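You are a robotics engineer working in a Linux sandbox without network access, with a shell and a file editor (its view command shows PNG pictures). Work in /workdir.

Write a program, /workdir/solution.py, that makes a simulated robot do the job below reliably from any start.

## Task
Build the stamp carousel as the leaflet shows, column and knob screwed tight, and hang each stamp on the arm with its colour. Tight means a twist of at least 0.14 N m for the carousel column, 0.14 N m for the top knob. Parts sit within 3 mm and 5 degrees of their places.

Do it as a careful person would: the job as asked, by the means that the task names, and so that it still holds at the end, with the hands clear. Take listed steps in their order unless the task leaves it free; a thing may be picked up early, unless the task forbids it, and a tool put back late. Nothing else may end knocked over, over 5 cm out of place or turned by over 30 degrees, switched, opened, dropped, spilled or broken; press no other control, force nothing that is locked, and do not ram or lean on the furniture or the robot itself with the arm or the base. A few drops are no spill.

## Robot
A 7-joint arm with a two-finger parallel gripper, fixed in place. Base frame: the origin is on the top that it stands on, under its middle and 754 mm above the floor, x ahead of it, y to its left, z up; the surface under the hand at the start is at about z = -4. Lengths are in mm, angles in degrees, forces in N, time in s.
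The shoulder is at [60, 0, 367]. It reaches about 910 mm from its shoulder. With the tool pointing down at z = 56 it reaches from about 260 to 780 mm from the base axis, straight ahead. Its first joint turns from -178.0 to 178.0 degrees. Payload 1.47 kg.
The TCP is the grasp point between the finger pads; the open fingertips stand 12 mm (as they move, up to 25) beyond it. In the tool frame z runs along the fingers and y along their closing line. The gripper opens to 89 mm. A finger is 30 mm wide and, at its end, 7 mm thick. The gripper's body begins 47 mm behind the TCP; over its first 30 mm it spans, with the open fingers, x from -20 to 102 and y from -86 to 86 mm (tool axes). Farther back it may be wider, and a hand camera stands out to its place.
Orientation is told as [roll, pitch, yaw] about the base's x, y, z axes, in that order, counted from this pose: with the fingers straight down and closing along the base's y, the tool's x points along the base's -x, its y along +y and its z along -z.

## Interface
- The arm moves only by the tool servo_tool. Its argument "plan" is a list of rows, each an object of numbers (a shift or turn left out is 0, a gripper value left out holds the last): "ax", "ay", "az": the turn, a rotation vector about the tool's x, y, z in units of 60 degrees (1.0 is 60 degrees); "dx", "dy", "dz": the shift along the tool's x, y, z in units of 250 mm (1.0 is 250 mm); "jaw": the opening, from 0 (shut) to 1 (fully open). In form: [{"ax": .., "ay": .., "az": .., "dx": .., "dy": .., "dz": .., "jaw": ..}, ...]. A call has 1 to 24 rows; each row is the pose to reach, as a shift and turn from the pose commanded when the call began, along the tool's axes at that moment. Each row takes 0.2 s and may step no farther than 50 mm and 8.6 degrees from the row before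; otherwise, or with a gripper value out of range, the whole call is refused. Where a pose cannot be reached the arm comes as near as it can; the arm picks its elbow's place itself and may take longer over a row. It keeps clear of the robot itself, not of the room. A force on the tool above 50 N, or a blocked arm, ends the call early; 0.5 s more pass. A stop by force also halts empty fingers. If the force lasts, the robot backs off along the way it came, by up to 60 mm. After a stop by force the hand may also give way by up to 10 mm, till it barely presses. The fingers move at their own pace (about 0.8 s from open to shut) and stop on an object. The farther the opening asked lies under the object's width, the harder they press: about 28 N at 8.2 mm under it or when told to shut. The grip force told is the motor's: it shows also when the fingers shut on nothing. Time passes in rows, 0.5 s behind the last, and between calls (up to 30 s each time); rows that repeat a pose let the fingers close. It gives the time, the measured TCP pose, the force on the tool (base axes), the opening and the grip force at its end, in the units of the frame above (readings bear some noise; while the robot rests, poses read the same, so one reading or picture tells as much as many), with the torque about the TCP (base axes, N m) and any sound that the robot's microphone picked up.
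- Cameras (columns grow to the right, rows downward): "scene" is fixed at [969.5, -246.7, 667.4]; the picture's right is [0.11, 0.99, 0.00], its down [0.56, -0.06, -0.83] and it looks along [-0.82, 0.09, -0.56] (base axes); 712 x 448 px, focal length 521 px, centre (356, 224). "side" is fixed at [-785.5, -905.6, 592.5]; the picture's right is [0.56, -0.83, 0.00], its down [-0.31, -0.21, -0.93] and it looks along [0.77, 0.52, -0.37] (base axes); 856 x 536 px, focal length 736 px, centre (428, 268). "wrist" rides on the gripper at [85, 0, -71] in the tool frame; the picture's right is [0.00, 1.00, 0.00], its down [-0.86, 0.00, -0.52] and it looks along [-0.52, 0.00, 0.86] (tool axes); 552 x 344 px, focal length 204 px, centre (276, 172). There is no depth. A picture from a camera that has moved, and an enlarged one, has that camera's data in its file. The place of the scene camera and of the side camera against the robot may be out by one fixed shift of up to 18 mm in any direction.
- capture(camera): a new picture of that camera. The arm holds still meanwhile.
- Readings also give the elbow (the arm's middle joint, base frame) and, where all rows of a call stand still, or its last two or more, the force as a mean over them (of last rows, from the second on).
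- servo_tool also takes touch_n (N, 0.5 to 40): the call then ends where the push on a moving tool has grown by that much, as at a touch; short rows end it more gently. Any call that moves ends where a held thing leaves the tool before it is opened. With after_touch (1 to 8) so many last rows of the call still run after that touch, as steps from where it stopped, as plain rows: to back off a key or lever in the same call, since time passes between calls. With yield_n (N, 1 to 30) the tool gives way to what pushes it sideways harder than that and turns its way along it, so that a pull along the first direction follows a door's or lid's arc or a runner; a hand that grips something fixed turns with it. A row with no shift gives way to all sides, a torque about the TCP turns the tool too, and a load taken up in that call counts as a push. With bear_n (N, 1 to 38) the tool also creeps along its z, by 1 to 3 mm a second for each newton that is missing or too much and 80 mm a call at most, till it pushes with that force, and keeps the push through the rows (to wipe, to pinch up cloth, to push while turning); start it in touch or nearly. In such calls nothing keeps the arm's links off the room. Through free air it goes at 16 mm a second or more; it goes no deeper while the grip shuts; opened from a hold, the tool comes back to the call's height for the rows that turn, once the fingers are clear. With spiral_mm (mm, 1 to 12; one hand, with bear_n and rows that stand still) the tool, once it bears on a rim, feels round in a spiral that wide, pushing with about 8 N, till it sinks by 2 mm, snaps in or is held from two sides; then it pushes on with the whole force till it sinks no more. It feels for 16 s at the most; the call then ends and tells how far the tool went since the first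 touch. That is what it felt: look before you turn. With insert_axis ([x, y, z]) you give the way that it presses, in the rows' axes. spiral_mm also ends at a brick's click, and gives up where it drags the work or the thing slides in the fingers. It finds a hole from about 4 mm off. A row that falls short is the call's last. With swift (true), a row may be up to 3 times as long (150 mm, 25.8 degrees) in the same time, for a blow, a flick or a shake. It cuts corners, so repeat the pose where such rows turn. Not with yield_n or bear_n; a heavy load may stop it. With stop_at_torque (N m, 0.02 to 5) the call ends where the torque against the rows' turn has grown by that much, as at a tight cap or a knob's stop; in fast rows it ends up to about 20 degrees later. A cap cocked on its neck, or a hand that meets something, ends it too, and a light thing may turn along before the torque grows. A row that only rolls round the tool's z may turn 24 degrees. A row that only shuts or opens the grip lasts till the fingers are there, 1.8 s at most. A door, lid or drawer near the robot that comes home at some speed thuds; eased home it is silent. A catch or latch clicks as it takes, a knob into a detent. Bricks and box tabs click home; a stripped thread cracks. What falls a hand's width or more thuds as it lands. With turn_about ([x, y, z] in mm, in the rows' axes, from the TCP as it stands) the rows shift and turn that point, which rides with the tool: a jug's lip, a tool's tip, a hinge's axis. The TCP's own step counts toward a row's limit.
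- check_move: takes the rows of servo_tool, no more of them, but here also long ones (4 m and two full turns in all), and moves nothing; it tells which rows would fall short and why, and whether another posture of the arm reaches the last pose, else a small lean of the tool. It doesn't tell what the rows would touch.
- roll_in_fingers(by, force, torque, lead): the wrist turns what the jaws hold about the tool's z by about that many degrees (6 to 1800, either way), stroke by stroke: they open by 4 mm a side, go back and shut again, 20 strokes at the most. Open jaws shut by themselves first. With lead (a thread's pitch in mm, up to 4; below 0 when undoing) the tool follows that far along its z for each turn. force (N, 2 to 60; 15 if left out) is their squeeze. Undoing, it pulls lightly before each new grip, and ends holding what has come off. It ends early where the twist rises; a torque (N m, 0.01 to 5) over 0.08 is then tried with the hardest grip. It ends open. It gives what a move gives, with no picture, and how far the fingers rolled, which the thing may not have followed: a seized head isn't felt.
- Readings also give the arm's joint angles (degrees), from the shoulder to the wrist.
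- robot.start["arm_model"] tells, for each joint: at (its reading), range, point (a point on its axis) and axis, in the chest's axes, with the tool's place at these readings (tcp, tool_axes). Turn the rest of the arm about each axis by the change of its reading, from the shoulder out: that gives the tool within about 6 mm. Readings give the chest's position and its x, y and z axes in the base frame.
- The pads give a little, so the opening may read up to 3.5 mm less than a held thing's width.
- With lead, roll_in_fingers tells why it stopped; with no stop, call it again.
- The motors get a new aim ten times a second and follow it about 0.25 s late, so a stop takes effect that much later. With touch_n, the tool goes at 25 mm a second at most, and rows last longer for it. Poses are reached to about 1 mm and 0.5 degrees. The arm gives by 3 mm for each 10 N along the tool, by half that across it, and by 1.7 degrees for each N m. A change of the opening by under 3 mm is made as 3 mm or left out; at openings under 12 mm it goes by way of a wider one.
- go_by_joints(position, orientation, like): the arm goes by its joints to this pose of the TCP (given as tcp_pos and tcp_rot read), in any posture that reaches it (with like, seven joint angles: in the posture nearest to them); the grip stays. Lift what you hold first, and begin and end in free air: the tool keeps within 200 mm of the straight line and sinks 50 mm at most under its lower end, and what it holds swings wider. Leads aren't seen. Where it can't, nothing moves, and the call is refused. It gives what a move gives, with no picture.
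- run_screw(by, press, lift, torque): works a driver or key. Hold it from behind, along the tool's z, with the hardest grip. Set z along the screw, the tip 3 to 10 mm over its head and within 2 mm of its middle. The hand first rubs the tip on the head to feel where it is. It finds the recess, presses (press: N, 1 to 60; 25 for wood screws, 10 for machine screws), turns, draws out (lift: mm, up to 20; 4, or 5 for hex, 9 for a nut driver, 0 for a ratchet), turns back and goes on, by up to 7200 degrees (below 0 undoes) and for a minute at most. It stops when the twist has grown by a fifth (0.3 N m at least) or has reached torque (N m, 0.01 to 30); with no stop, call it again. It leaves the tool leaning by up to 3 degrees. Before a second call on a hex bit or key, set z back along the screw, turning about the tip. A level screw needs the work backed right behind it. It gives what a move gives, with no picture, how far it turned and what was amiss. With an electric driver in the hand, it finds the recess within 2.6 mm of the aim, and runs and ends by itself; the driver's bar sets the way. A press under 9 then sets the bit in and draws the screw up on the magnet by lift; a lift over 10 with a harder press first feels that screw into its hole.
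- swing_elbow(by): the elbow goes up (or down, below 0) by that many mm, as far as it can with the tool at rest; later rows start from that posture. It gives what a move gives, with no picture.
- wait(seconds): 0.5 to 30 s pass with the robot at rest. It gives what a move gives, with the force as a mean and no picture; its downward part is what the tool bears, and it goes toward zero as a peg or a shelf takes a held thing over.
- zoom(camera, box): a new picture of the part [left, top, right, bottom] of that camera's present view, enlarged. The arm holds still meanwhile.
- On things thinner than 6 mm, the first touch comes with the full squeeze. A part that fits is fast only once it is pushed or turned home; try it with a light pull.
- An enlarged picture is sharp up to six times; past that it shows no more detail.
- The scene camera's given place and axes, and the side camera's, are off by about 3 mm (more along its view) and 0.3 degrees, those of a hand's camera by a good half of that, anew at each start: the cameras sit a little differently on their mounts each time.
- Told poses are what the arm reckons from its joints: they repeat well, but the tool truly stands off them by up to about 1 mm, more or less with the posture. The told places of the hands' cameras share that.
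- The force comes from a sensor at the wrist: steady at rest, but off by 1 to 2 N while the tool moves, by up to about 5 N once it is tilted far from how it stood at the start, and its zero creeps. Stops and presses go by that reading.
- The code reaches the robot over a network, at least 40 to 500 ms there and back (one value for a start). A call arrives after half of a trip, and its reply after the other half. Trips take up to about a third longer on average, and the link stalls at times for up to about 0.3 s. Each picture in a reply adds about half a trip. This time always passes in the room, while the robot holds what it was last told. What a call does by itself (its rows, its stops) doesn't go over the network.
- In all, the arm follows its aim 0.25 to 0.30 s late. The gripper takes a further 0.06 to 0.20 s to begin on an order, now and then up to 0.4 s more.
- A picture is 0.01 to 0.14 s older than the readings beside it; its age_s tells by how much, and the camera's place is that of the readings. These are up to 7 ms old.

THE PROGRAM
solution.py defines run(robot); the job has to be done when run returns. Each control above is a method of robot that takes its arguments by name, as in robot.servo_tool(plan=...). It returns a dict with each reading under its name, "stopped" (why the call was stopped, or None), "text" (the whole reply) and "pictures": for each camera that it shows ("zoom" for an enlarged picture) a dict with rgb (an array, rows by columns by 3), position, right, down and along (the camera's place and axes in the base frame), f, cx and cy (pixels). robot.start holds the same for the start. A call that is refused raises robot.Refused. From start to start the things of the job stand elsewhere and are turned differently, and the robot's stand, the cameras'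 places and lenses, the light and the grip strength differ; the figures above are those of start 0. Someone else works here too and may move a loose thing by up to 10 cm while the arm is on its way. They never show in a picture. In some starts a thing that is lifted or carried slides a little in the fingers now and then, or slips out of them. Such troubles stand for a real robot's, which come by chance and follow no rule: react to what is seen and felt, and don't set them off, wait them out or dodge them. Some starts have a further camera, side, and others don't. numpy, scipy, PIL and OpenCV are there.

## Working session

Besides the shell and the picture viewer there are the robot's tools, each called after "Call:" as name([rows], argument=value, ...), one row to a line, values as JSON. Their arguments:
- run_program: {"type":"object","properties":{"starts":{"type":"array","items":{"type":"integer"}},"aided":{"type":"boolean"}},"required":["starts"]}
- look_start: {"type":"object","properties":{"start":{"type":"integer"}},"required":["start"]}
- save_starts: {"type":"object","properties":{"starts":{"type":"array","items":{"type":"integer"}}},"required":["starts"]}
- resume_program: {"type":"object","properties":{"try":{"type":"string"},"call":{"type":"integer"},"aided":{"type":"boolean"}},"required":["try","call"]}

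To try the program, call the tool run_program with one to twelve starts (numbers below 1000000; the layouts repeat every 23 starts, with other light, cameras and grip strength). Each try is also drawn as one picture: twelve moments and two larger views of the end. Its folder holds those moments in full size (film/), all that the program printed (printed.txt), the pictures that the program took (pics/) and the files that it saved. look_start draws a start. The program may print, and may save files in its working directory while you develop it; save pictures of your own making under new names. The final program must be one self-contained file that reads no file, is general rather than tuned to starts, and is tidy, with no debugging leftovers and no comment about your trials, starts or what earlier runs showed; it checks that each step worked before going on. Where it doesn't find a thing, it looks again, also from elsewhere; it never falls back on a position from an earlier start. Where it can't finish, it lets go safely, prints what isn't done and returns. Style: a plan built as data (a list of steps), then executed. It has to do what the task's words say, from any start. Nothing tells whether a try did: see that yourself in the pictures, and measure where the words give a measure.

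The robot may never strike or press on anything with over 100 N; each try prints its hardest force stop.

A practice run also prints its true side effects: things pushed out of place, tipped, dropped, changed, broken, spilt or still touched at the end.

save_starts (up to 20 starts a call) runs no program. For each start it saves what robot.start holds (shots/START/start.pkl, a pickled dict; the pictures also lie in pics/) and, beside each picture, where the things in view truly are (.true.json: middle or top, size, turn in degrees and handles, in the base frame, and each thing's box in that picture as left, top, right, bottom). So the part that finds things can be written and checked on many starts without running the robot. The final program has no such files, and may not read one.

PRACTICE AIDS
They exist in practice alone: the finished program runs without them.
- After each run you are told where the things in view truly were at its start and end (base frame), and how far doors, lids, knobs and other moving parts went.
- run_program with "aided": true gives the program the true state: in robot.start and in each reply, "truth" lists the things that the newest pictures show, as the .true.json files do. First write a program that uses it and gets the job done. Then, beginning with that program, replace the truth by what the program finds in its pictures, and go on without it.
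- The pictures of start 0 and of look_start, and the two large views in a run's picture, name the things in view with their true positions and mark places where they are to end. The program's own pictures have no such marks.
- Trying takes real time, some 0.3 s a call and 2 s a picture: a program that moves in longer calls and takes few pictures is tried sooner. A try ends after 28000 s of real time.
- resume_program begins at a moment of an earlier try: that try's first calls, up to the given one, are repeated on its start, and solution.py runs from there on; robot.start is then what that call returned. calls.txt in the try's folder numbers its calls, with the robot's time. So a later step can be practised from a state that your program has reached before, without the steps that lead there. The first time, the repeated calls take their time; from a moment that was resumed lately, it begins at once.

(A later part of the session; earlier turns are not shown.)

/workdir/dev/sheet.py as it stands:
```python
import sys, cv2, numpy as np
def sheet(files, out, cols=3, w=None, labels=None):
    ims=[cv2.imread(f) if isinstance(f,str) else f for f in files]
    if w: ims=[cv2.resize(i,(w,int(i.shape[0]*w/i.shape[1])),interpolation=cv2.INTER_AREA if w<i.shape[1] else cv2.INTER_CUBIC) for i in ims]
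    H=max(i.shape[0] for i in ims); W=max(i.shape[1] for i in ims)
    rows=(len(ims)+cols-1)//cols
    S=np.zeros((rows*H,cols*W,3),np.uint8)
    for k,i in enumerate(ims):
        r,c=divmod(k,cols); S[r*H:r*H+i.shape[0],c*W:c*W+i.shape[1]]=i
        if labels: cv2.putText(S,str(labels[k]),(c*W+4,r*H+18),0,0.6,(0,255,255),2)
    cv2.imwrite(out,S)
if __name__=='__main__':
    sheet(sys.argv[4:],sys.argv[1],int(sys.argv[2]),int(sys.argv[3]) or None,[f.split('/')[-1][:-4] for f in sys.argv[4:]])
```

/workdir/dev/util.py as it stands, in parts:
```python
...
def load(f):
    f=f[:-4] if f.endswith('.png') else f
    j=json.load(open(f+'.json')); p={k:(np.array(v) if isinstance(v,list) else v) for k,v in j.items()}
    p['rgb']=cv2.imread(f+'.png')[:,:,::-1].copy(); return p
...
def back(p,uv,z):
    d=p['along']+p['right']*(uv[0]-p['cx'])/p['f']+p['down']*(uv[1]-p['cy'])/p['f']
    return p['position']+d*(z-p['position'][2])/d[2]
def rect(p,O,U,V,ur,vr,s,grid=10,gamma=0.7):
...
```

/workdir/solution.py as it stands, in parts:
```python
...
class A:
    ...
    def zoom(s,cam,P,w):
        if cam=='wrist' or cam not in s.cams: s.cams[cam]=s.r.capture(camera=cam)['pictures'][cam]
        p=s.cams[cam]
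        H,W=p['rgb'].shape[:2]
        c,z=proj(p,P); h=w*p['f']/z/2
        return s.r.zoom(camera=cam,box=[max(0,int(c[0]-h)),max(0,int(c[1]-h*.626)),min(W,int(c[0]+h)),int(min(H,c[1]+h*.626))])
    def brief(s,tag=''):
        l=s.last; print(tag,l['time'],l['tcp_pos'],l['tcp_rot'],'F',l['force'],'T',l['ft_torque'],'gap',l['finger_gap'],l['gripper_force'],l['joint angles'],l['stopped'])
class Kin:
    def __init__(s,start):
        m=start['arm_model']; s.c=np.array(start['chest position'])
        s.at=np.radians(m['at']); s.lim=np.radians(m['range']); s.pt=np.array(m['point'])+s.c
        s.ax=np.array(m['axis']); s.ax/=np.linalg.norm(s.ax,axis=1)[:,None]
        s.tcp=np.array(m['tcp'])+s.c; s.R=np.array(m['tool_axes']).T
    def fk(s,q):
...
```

View /workdir/dev/a.png

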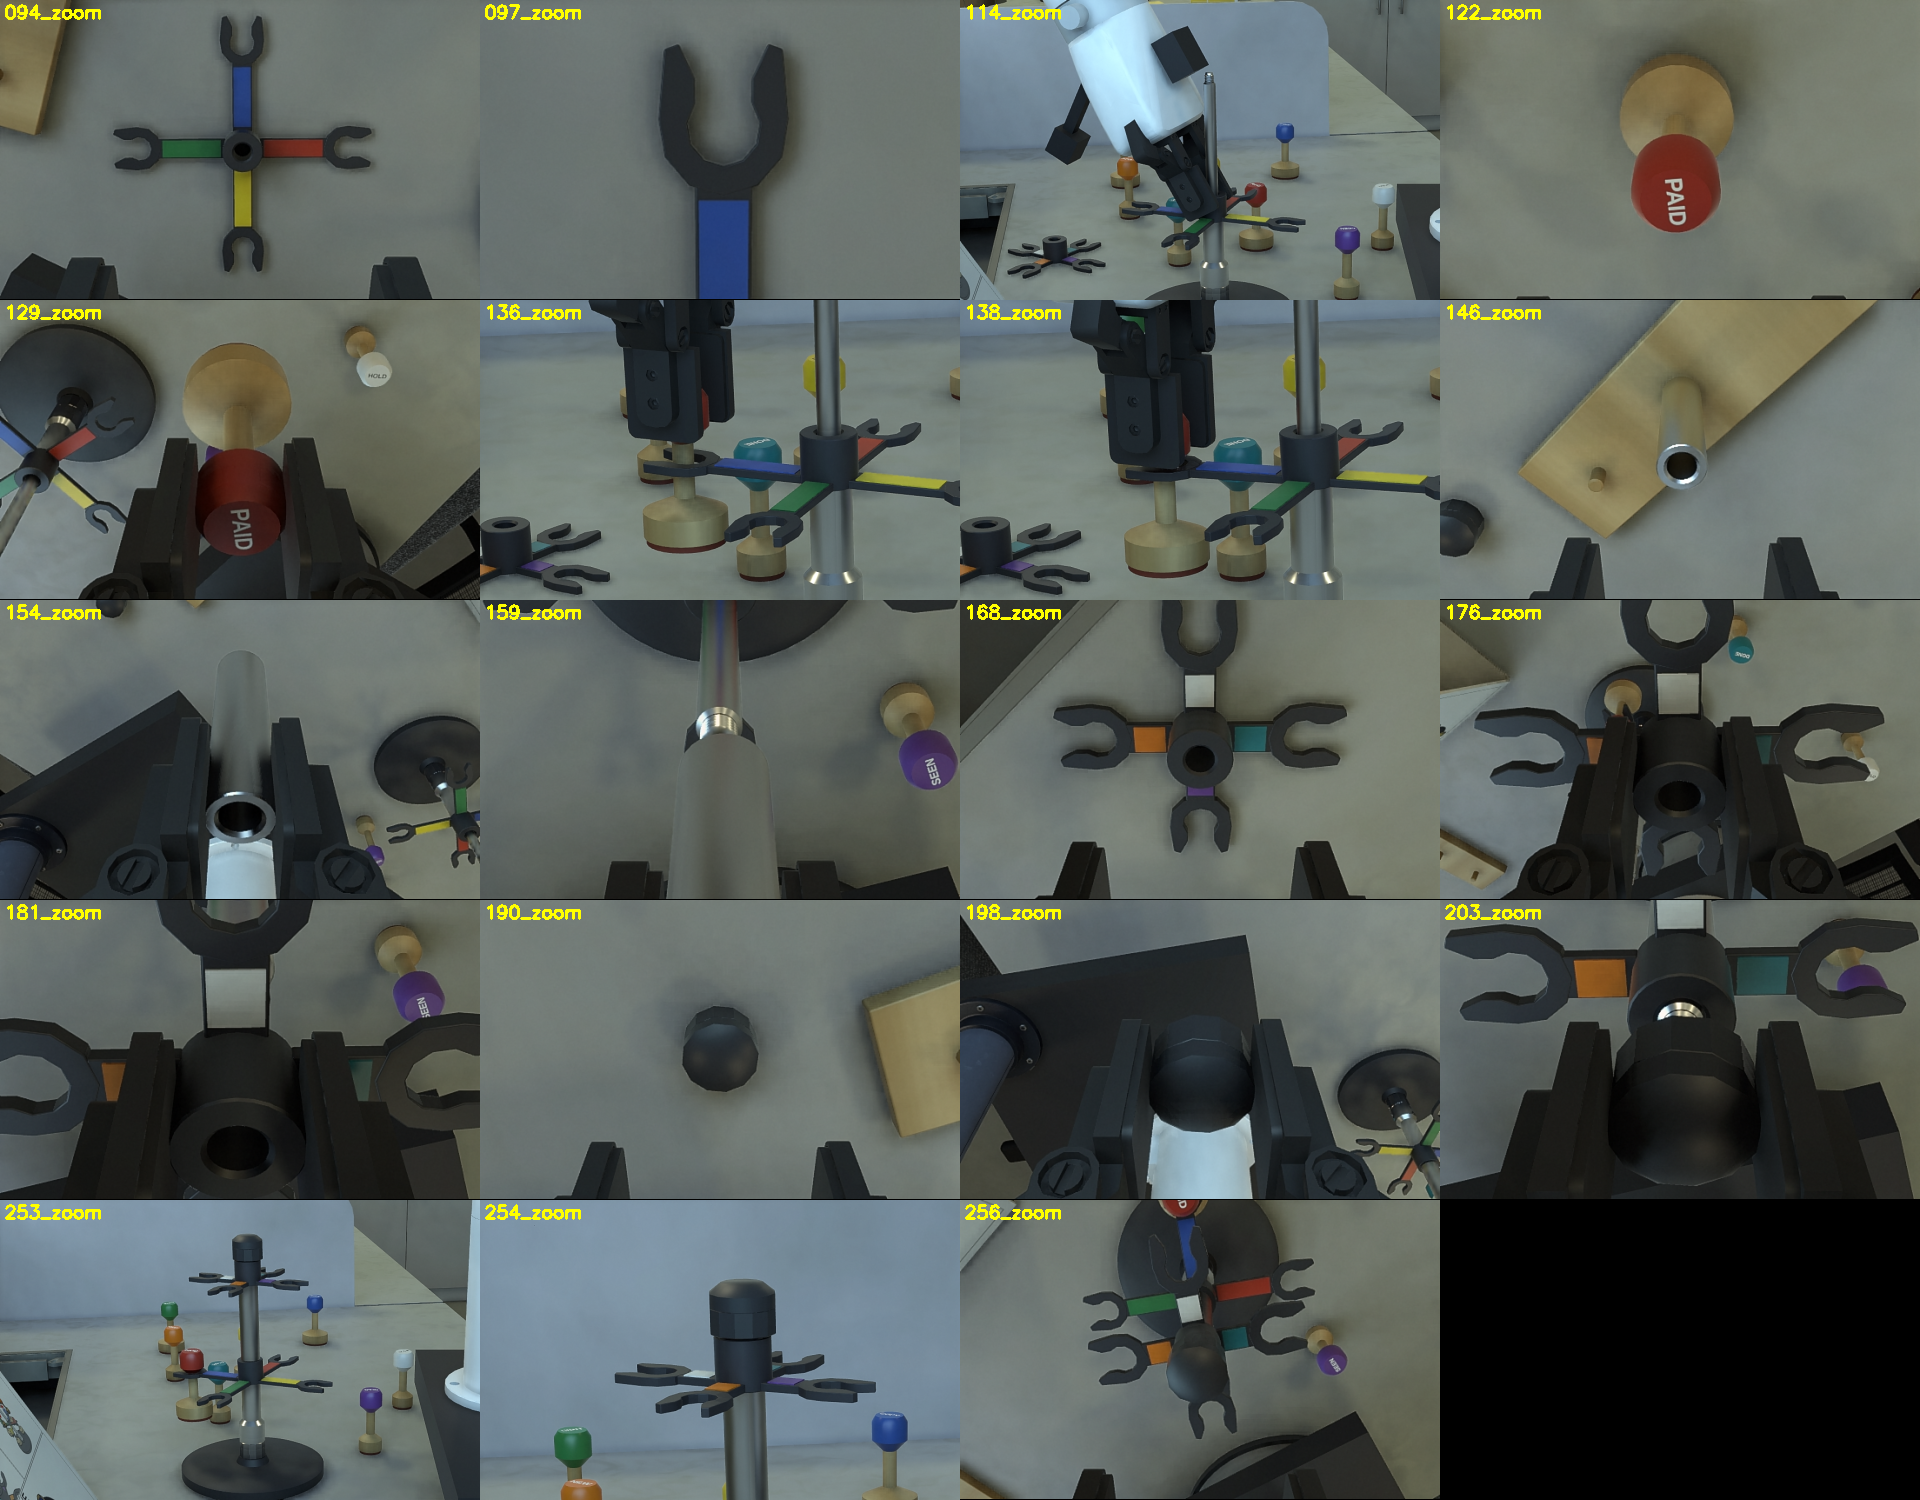

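```bash
cd /workdir
cd dev && python3 - <<'EOF'
from util import *
R='../runs/009_start7/pics/'
k=552/480
p=load(R+'094_zoom'); O=back(p,np.array([242.5,149.5])*k,13); print(O); O[2]=-5
U=np.array([np.cos(np.radians(27)),np.sin(np.radians(27)),0]); V=np.cross([0,0,1],U)
a=rect(p,O,U,V,(-85,85),(-17,17),8,5,.55)
b=rect(load(R+'097_zoom'),O,U,V,(40,85),(-17,17),14,5,.55)
p=load(R+'168_zoom'); O=back(p,np.array([240.5,159])*k,13); O[2]=-5
U=np.array([np.cos(np.radians(58)),np.sin(np.radians(58)),0]); V=np.cross([0,0,1],U)
c=rect(p,O,U,V,(-60,60),(-17,17),8,5,.55)
S=np.zeros((548,1990,3),np.uint8); S[:272,:1360]=a; S[276:,:960]=c; S[:476,1360:]=b; cv2.imwrite('a.png',S)
EOF
```

```text
[232.64434882 139.74821103  13.        ]
```

View /workdir/dev/a.png

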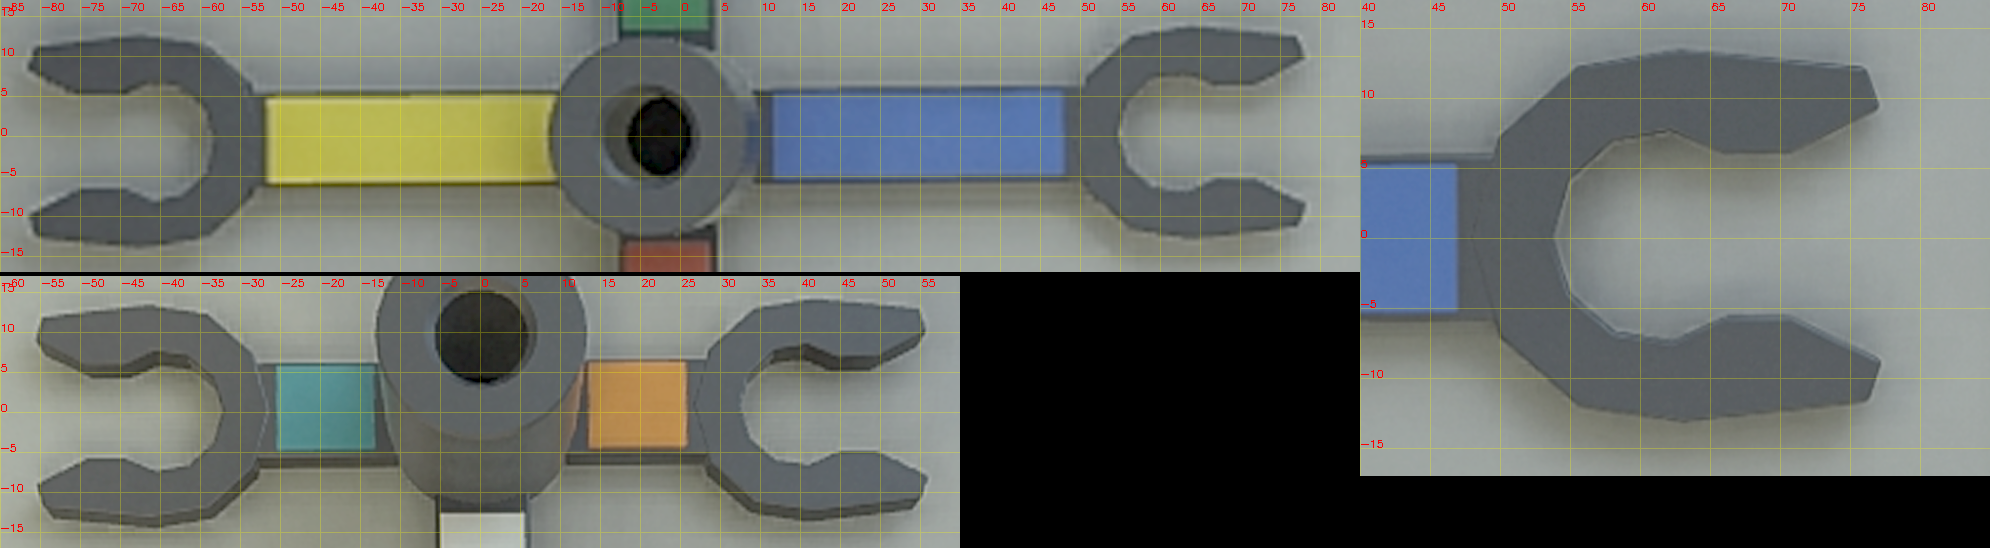

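```bash
mkdir -p /workdir/src && cd /workdir/src && cat > 10_head.py <<'EOF'
"""Build the stamp carousel as its leaflet shows and hang each stamp on the arm with its colour.

Everything is found with the hand camera by fitting the outlines of the known parts to its
pictures. Lengths are in mm and angles in degrees; a pose is a 4 x 4 matrix in the base frame.
"""
import itertools
from dataclasses import dataclass
from functools import cached_property

import cv2
import numpy as np
from numpy.linalg import inv, norm
from scipy.optimize import least_squares
from scipy.spatial import ConvexHull
from scipy.spatial.transform import Rotation


class Trouble(Exception):
    """A step did not work as it should."""


# ---------------------------------------------------------------- geometry

UP = np.array([0.0, 0.0, 1.0])


def pose_at(position=(0, 0, 0), turn=(0, 0, 0)):
    """Pose from a position and a rotation vector; both may be stacked."""
    position, turn = np.broadcast_arrays(np.array(position, float), np.array(turn, float))
    pose = np.zeros(position.shape[:-1] + (4, 4))
    axes = Rotation.from_rotvec(np.radians(turn).reshape(-1, 3)).as_matrix()
    pose[..., :3, :3] = axes.reshape(position.shape + (3,))
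    pose[..., :3, 3] = position
    pose[..., 3, 3] = 1
    return pose


def spin(angle):
    return pose_at(turn=np.multiply.outer(angle, UP))


def shifted(pose, by):
    return pose_at(by) @ pose


def raised(pose, by):
    return shifted(pose, by * UP)


def carry(pose, points):
    """Points given in a pose's own frame, in the frame that the pose is given in."""
    points = np.asarray(points, float)
    if points.ndim == 1:
        return pose[..., :3, :3] @ points + pose[..., :3, 3]
    return points @ np.swapaxes(pose[..., :3, :3], -1, -2) + pose[..., None, :3, 3]


def turn_of(pose):
    return Rotation.from_matrix(pose[..., :3, :3]).as_rotvec(degrees=True)


def apart(a, b):
    """Distance and angle between two poses."""
    return norm(a[:3, 3] - b[:3, 3]), norm(turn_of(inv(a) @ b))


def between(a, b, share):
    step = inv(a) @ b
    return a @ pose_at(np.multiply.outer(share, step[:3, 3]), np.multiply.outer(share, turn_of(step)))


def tilt_of(pose):
    return np.degrees(np.arccos(np.clip(pose[..., 2, 2], -1, 1)))


def bearing(vector):
    return np.degrees(np.arctan2(vector[..., 1], vector[..., 0]))


def yaw_of(pose):
    """The turn about the vertical that is left when the pose's tilt is taken out."""
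    return np.degrees(np.arctan2(pose[..., 1, 0] - pose[..., 0, 1], pose[..., 0, 0] + pose[..., 1, 1]))


def upright(pose):
    return pose_at(pose[:3, 3], yaw_of(pose) * UP)


def wrapped(angle):
    return (angle + 180) % 360 - 180


def unit(vectors):
    return vectors / np.maximum(norm(vectors, axis=-1, keepdims=True), 1e-9)


def circle(radius, height, angles):
    angles = np.radians(angles)
    return np.stack(np.broadcast_arrays(radius * np.cos(angles), radius * np.sin(angles), height), -1)


def shares(length, pitch):
    """Middles of the equal pieces, none longer than pitch, that a length divides into (0 to 1)."""
    count = max(1, int(np.ceil(length / pitch)))
    return (np.arange(count) + 0.5) / count


def grid(*axes):
    return np.array(list(itertools.product(*axes)), float)


def span(reach, pitch):
    count = int(round(reach / pitch))
    return np.arange(-count, count + 1) * pitch


EOF
cat > 20_parts.py <<'EOF'
# ---------------------------------------------------------------- the parts

ARM_THICKNESS = 4.0
FORK = [(-11.6, 6.0), (-11.2, 7.2), (-5.6, 12.2), (1.9, 13.3), (14.9, 12.0), (15.8, 9.2),
        (9.4, 5.75), (4.9, 5.75), (1.2, 7.5), (-2.9, 6.8), (-6.1, 4.0), (-7.3, 0.0)]


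@dataclass(frozen=True)
class Shape:
    """A body of revolution that stands on its origin; a wheel also has four forked arms."""

    profile: tuple          # (radius, height) from the bottom up
    rings: tuple = ()       # circles on the surface that show as edges
    seat: float = 0         # distance of a wheel's fork seats from its axis
    width: float = 0        # where it is gripped
    grip_height: float = 0  # where the fingertips cross its axis
    grip_shift: float = 11  # how far toward their lower corner leaning fingers take it

    @cached_property
    def radii(self):
        return np.array(self.profile, float)[:, 0]

    @cached_property
    def heights(self):
        return np.array(self.profile, float)[:, 1]

    @property
    def height(self):
        return self.heights[-1]

    @property
    def radius(self):
        return self.seat + 18 if self.seat else self.radii.max()

    @property
    def middle(self):
        return self.height / 2 * UP

    @cached_property
    def cloud(self):
        """Points spread over the surface."""
        points = [[self.height * UP]]
        for low, high in itertools.pairwise(np.array(self.profile, float)):
            for r, z in np.linspace(low, high, 2 + int(norm(high - low) / 10)):
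                points.append(circle(r, z, 360 * shares(2 * np.pi * r, min(9, 1.1 * r))))
        if self.seat:
            arm = [(x, y) for x in np.arange(18, self.seat - 10, 8) for y in (-6, 6)]
            arm += [(self.seat + x, side * y) for x, y in FORK[2:5] + [(8, 12.7)] for side in (-1, 1)]
            points += list(carry(spin(np.arange(4) * 90), np.insert(arm, 2, ARM_THICKNESS, axis=1)))
        return np.unique(np.concatenate(points).round(2), axis=0)

    def hides(self, points, eye, margin=-0.25):
        """Which points lie behind this shape as the eye sees it (all in the shape's frame)."""
        rays = unit(eye - points)
        flat = rays[:, :2]
        nearest = -np.sum(points[:, :2] * flat, 1) / np.maximum(np.sum(flat ** 2, 1), 1e-9)
        rise = np.where(abs(rays[:, 2:]) < 1e-6, 1e-6, rays[:, 2:])
        ways = np.c_[(self.heights - points[:, 2:]) / rise, nearest]
        probes = points[:, None] + ways[..., None] * rays[:, None]
        radii = np.c_[np.tile(self.radii, (len(points), 1)),
                      np.interp(probes[:, -1, 2], self.heights, self.radii, left=-99, right=-99)]
        hidden = np.any((ways > 1.2) & (norm(probes[..., :2], axis=2) < radii + margin), axis=1)
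        if self.seat:
            way = (ARM_THICKNESS / 2 - points[:, 2:]) / rise
            across, along = np.sort(abs(points + way * rays)[:, :2], axis=1).T
            half_width = np.where(along > self.seat - 12, 13.5, 6.5) + margin
            hidden |= (way[:, 0] > 6) & (along < self.seat + 16 + margin) & (across < half_width)
        return hidden

    def outline(self, eye, pitch):
        """Points on the edges that the eye sees, and the edges' directions there."""
        edges = [*self._round_edges(eye, pitch), *self._arm_edges(eye, pitch)]
        points = np.concatenate([p for p, _ in edges])
        directions = np.concatenate([np.broadcast_to(d, p.shape) for p, d in edges])
        seen = ~self.hides(points, eye)
        return points[seen], unit(directions[seen])

    def _round_edges(self, eye, pitch):
        distance, toward = norm(eye[:2]) + 1e-6, bearing(eye)
        corners = np.array([(0, 0), *self.profile, (0, self.height)], float)

        def faces(k, angles):
            (r, z), (dr, dz) = corners[k], corners[k + 1] - corners[k]
            return dz * (distance * np.cos(np.radians(angles - toward)) - r) > dr * (eye[2] - z)

        for k, (r, z) in enumerate(self.profile, 1):
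            angles = 360 * shares(2 * np.pi * r, pitch)
            if (r, z) not in self.rings:
                angles = angles[faces(k - 1, angles) != faces(k, angles)]
                yield circle(r, z, angles), circle(1, 0, angles + 90)
            dr, dz = corners[k + 1] - corners[k]
            cosine = (r + dr * (eye[2] - z) / dz) / distance if dz else 2
            for side in (-1, 1) if abs(cosine) < 1 else ():
                angle, part = toward + side * np.degrees(np.arccos(cosine)), shares(dz, pitch)
                yield circle(r + dr * part, z + dz * part, angle), circle(dr, dz, angle)
        for r, z in self.rings:
            angles = 360 * shares(2 * np.pi * r, pitch)
            yield circle(r, z, angles), circle(1, 0, angles + 90)

    def _arm_edges(self, eye, pitch):
        half = np.array([(11, 6, 0)] + [(self.seat + x, y, 0) for x, y in FORK])
        for turn in spin(np.arange(4) * 90) if self.seat else ():
            for a, b in itertools.pairwise(carry(turn, np.r_[half, half[-2::-1] * (1, -1, 1)])):
                wall_shows = np.cross(UP, b - a) @ (eye - a) > 0
                level = ARM_THICKNESS * (wall_shows != (eye[2] > 0))
                yield a + np.outer(shares(norm(b - a), pitch), b - a) + level * UP, b - a


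def stamp_shape(radius, shoulder):
    profile = ((radius - 1, 0), (radius - 1, 2), (radius, 2), (radius, shoulder), (4.5, 21), (4.5, 45),
               (9.5, 50), (11.5, 51.5), (11.5, 63.5), (9, 67))
    return Shape(profile, width=23, grip_height=52.5)


def wheel_shape(seat):
    return Shape(((12, 0), (12, 22)), ((5.6, 21.5),), seat, width=24, grip_height=9.5, grip_shift=3)


FOOT = Shape(((69, 0), (69, 9), (15.5, 14), (13, 20), (4, 20), (4, 25.5), (3, 28)), ((4, 20),))
COLUMN = Shape(((12.2, 0), (12.2, 31), (9, 36), (9, 75), (5, 75), (5, 191), (4, 192.5), (4, 198), (3, 200.5)),
               width=10, grip_height=166)
SPACER = Shape(((8.75, 0), (8.75, 72)), ((5.6, 71.5), (5.6, 0.5)), width=17.6, grip_height=50)
KNOB = Shape(((14, 0), (14, 16), (9, 21)), width=28, grip_height=4.5)
LARGE_WHEEL, SMALL_WHEEL = wheel_shape(64), wheel_shape(40)
LARGE_STAMP, SMALL_STAMP = stamp_shape(18, 14), stamp_shape(12, 14)

# The colours of a wheel's arms, anticlockwise from its x axis. The leaflet's view from above
# has the two lists lying over each other.
ARM_COLOURS = {"large wheel": ("red", "blue", "green", "yellow"),
               "small wheel": ("orange", "purple", "teal", "white")}
SHAPES = {"foot": FOOT, "column": COLUMN, "large wheel": LARGE_WHEEL, "spacer": SPACER,
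          "small wheel": SMALL_WHEEL, "knob": KNOB,
          **{f"{colour} stamp": LARGE_STAMP for colour in ARM_COLOURS["large wheel"]},
          **{f"{colour} stamp": SMALL_STAMP for colour in ARM_COLOURS["small wheel"]}}
STACK = {"column": 20, "large wheel": 95, "spacer": 117, "small wheel": 189, "knob": 212.5}
THREAD_LENGTH = {"column": 4.5, "knob": 7.5}
THREAD_PITCH = 1.25
STAMP_HANGS_AT = 47.8  # the height on a stamp that rests on the top of its fork
BOARD_SIZE = (180, 60, 12)
PEG_HEIGHT = 19


@dataclass(eq=False)
class Part:
    name: str
    shape: Shape
    pose: np.ndarray = None
    mounted: bool = False

    @property
    def middle(self):
        return carry(self.pose, self.shape.middle)

    @property
    def cloud(self):
        return carry(self.pose, self.shape.cloud)


EOF
cat > 30_robot.py <<'EOF'
# ---------------------------------------------------------------- the robot

FULL_GAP = 89.0
PALM = 46.0  # behind the TCP
FINGERS_DOWN = pose_at(turn=(180, 0, 0))  # with the camera toward +x
ZERO_ORIENTATION = np.diag([-1.0, 1.0, -1.0])
PLATE = np.array([(-140, -135), (140, -135), (140, 215), (-140, 215)], float)
PLATE_TOP = 100.0
POLE = np.array([-100.0, 170.0])


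def fingertip(gap):
    """How far the fingertips stand beyond the TCP at this opening."""
    return 25 - (gap - 14) ** 2 / 433


def hand_axes(heading, lean):
    """Fingers down with the camera toward the heading; the hand leans toward the camera by lean."""
    return spin(heading) @ pose_at(turn=np.multiply.outer(lean, (0, 1, 0))) @ FINGERS_DOWN


def hand_boxes(gap):
    """Lower and upper corners of boxes that hold the hand; the last two are the camera's."""
    half, tip = gap / 2, fingertip(gap)
    finger = np.array([[(-16, half, tip - 40), (16, half + 7, tip)],
                       [(-9, half, tip - 45), (9, half + 14, tip - 7)],
                       [(-16, min(half, 12), -PALM), (16, half + 20, tip - 35)],
                       [(-7, half, -65 - 0.3 * gap), (7, 55 + 0.36 * gap, tip - 47)]])
    body = [[(-25, -51, -83), (25, 51, -PALM)], [(-37, -51, -150), (37, 51, -83)],
            [(-48, -55, -290), (48, 55, -150)], [(-55, -19, -125), (-28, 19, -83)],
            [(30, -8, -125), (85, 8, -88)], [(77, -18, -99), (110, 18, -66)]]
    return np.concatenate([finger, np.sort(finger * (1, -1, 1), axis=1), body])


def length_to_segment(points, a, b):
    share = np.clip(np.sum((points - a) * (b - a), -1) / np.sum((b - a) ** 2 + 1e-9, -1), 0, 1)
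    return norm(points - a - share[..., None] * (b - a), axis=-1)


class Chain:
    """The arm's kinematics, for many postures at once."""

    def __init__(self, start):
        model = start["arm_model"]
        chest = np.array(start["chest position"])
        self.rest, self.limits = np.array(model["at"]), np.array(model["range"])
        self.points, self.axes = model["point"] + chest, unit(np.array(model["axis"]))
        self.tool = pose_at(model["tcp"] + chest, turn_of(np.array(model["tool_axes"]).T))
        self.shoulder = self.points[0]

    def forward(self, joints):
        """Tool poses, and a point and the axis of each joint."""
        link, points, axes = np.eye(4), [], []
        for point, axis, angle in zip(self.points, self.axes, (joints - self.rest).T):
            link = link @ pose_at(point, np.outer(angle, axis)) @ pose_at(-point)
            points.append(carry(link, point))
            axes.append(link[:, :3, :3] @ axis)
        return link @ self.tool, np.stack(points, 1), np.stack(axes, 1)

    def solve(self, goals, swivel, joints=None):
        """Postures for the goals with the third joint near swivel, and how awkward each one is."""
        rounds = 12
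        if joints is None:
            rounds, outward = 35, bearing(goals[:, :3, 3] - self.shoulder)
            joints = np.tile([0.0, -10, 0, 130, 0, 55, 0], (len(goals), 1))
            joints[:, 0], joints[:, 6] = outward, wrapped(outward - yaw_of(goals @ FINGERS_DOWN))
        for left in range(rounds, -1, -1):
            tools, points, axes = self.forward(joints)
            miss = np.c_[(goals - tools)[:, :3, 3] / 5, turn_of(goals @ inv(tools))]
            sweep = np.radians(np.cross(axes, tools[:, None, :3, 3] - points)) / 5
            transposed = np.concatenate([sweep, axes], 2)
            jacobian = transposed.swapaxes(1, 2)
            wish = np.zeros(joints.shape + (1,))
            if left > 4:
                wish[:, 2, 0], wish[:, 4, 0] = 0.5 * (swivel - joints[:, 2]), -0.2 * joints[:, 4]
            gain = np.linalg.solve(jacobian @ transposed + 1e-3 * np.eye(6), miss[..., None] - jacobian @ wish)
            step = (wish + transposed @ gain)[..., 0]
            joints = joints + step * 15 / np.maximum(15, abs(step).max(1, keepdims=True))
        return joints, np.where(norm(miss, axis=1) < 0.2, self.awkwardness(joints, points), np.inf)

    def awkwardness(self, joints, points):
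        """Grows as a posture nears a joint's end, full stretch or the robot's own body."""
        elbow, wrist, flange = points[:, 3], points[:, 4], points[:, 6]
        trunk = self.shoulder * (1, 1, 0), self.shoulder
        play = np.minimum(joints - self.limits[:, 0], self.limits[:, 1] - joints)
        room = np.c_[(play - (5, 3, 5, 1.5, 5, 5, 8)) / (25, 20, 25, 8, 90, 25, 35),
                     (length_to_segment(wrist, *trunk) - 132) / 30,
                     (length_to_segment(flange, *trunk) - 135) / 30,
                     (646 - norm(wrist - self.shoulder, axis=1)) / 25,
                     (length_to_segment(POLE, self.shoulder[:2], elbow[:, :2]) - 100) / 40,
                     (elbow[:, 2] - 300) / 80]
        cost = 4 * np.sum(np.clip(1 - room, 0, 1) ** 2, 1) + (abs(joints[:, 2]) + abs(joints[:, 4])) / 60
        return np.where(room.min(1) > 0, cost + abs(joints[:, 6]) / 200, np.inf)


class Arm:
    """Moves the robot and keeps its latest readings."""

    def __init__(self, robot):
        self.robot, self.reading = robot, robot.start

    @property
    def pose(self):
        turn = Rotation.from_euler("xyz", self.reading["tcp_rot"], degrees=True).as_matrix()
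        return pose_at(self.reading["tcp_pos"], turn_of(turn @ ZERO_ORIENTATION))

    @property
    def joints(self):
        return np.array(self.reading["joint angles"])

    @property
    def gap(self):
        return self.reading["finger_gap"]

    @property
    def force(self):
        return np.array(self.reading.get("mean force", self.reading["force"]))

    @property
    def twist(self):
        """The torque that works against a clockwise turn about the vertical."""
        return self.reading["ft_torque"][2]

    @staticmethod
    def rows(steps):
        return [dict(zip(("dx", "dy", "dz", "ax", "ay", "az"), np.r_[step[:3, 3] / 250, turn_of(step) / 60].tolist()))
                for step in steps]

    def servo(self, plan, **options):
        """Runs rows; tells whether they ran to their end."""
        self.reading = self.robot.servo_tool(plan=plan, **options)
        return not self.reading["stopped"]

    def follow(self, path, pace=45, **options):
        """Goes straight from pose to pose, at most pace mm a row; tells whether it got there."""
        poses = []
        for a, b in itertools.pairwise([self.pose, *path]):
            distance, angle = apart(a, b)
            count = int(max(distance / pace, angle / 7.2)) + 1
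            poses += list(between(a, b, np.arange(1, count + 1) / count))
        while poses:
            steps = inv(self.pose) @ np.array(poses[:24])
            steps = steps[np.maximum.accumulate(norm(turn_of(steps), axis=1)) < 95]
            if np.any(np.array(apart(np.eye(4), steps[0])) > (50, 8.6)) or not self.servo(self.rows(steps), **options):
                return False
            del poses[:len(steps)]
        return apart(self.pose, path[-1])[0] < 4

    def settle(self, goal):
        """Takes out what is left of a move's error."""
        for _ in range(3):
            distance, angle = apart(self.pose, goal)
            if distance < 0.3 and angle < 0.15:
                break
            self.follow([goal], pace=10)

    def can_follow(self, path):
        picks = np.unique(np.linspace(0, len(path) - 1, 24).round().astype(int))
        reply = self.robot.check_move(plan=self.rows(inv(self.pose) @ np.array(path)[picks]))
        return "fall short" not in reply["text"]

    def take_posture(self, goal, joints):
        angles = Rotation.from_matrix(goal[:3, :3] @ ZERO_ORIENTATION).as_euler("xyz", degrees=True)
        try:
            self.reading = self.robot.go_by_joints(position=goal[:3, 3].tolist(), orientation=angles.tolist(),
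                                                   like=joints.tolist())
        except self.robot.Refused:
            return False
        return not self.reading["stopped"]

    def set_gap(self, gap):
        self.servo([{"jaw": float(min(1, gap / FULL_GAP))}])

    def roll(self, angle, pace=23, lead=0, **options):
        """Turns clockwise about the tool's own axis; tells whether it turned all the way."""
        angles = np.linspace(0, angle, int(abs(angle) / pace) + 2)[1:].tolist()
        return self.servo([{"az": a / 60, "dz": lead * a / 360 / 250} for a in angles], **options)

    def rest(self):
        self.reading = self.robot.wait(seconds=0.5)


EOF
cd .. && cat > dev/exp4.py <<'EOF'
def run(robot):
    import pickle
    arm=Arm(robot); ch=Chain(robot.start); L=open('log.txt','w'); out=[]
    arm.follow([raised(arm.pose,420-arm.pose[2,3])])
    for az in (-120,-80,-40,0,40,80):
        T=shifted(hand_axes(az,-38),ch.shoulder*(1,1,0)+circle(300,420,az))
        q,c=ch.solve(T[None],0)
        ok=arm.take_posture(T,q[0]); print(az,q.round(),c,ok,arm.joints,arm.reading['time'],file=L)
        out.append((arm.pose,robot.capture(camera='wrist')['pictures']['wrist']))
        out.append((arm.pose,robot.zoom(camera='wrist',box=[138,0,414,172])['pictures']['zoom']))
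        out.append((arm.pose,robot.zoom(camera='wrist',box=[138,120,414,292])['pictures']['zoom']))
    pickle.dump(out,open('views.pkl','wb'))
EOF
cat src/*.py dev/exp4.py > solution.py; python3 --version
```

```text
Python 3.13.15
```

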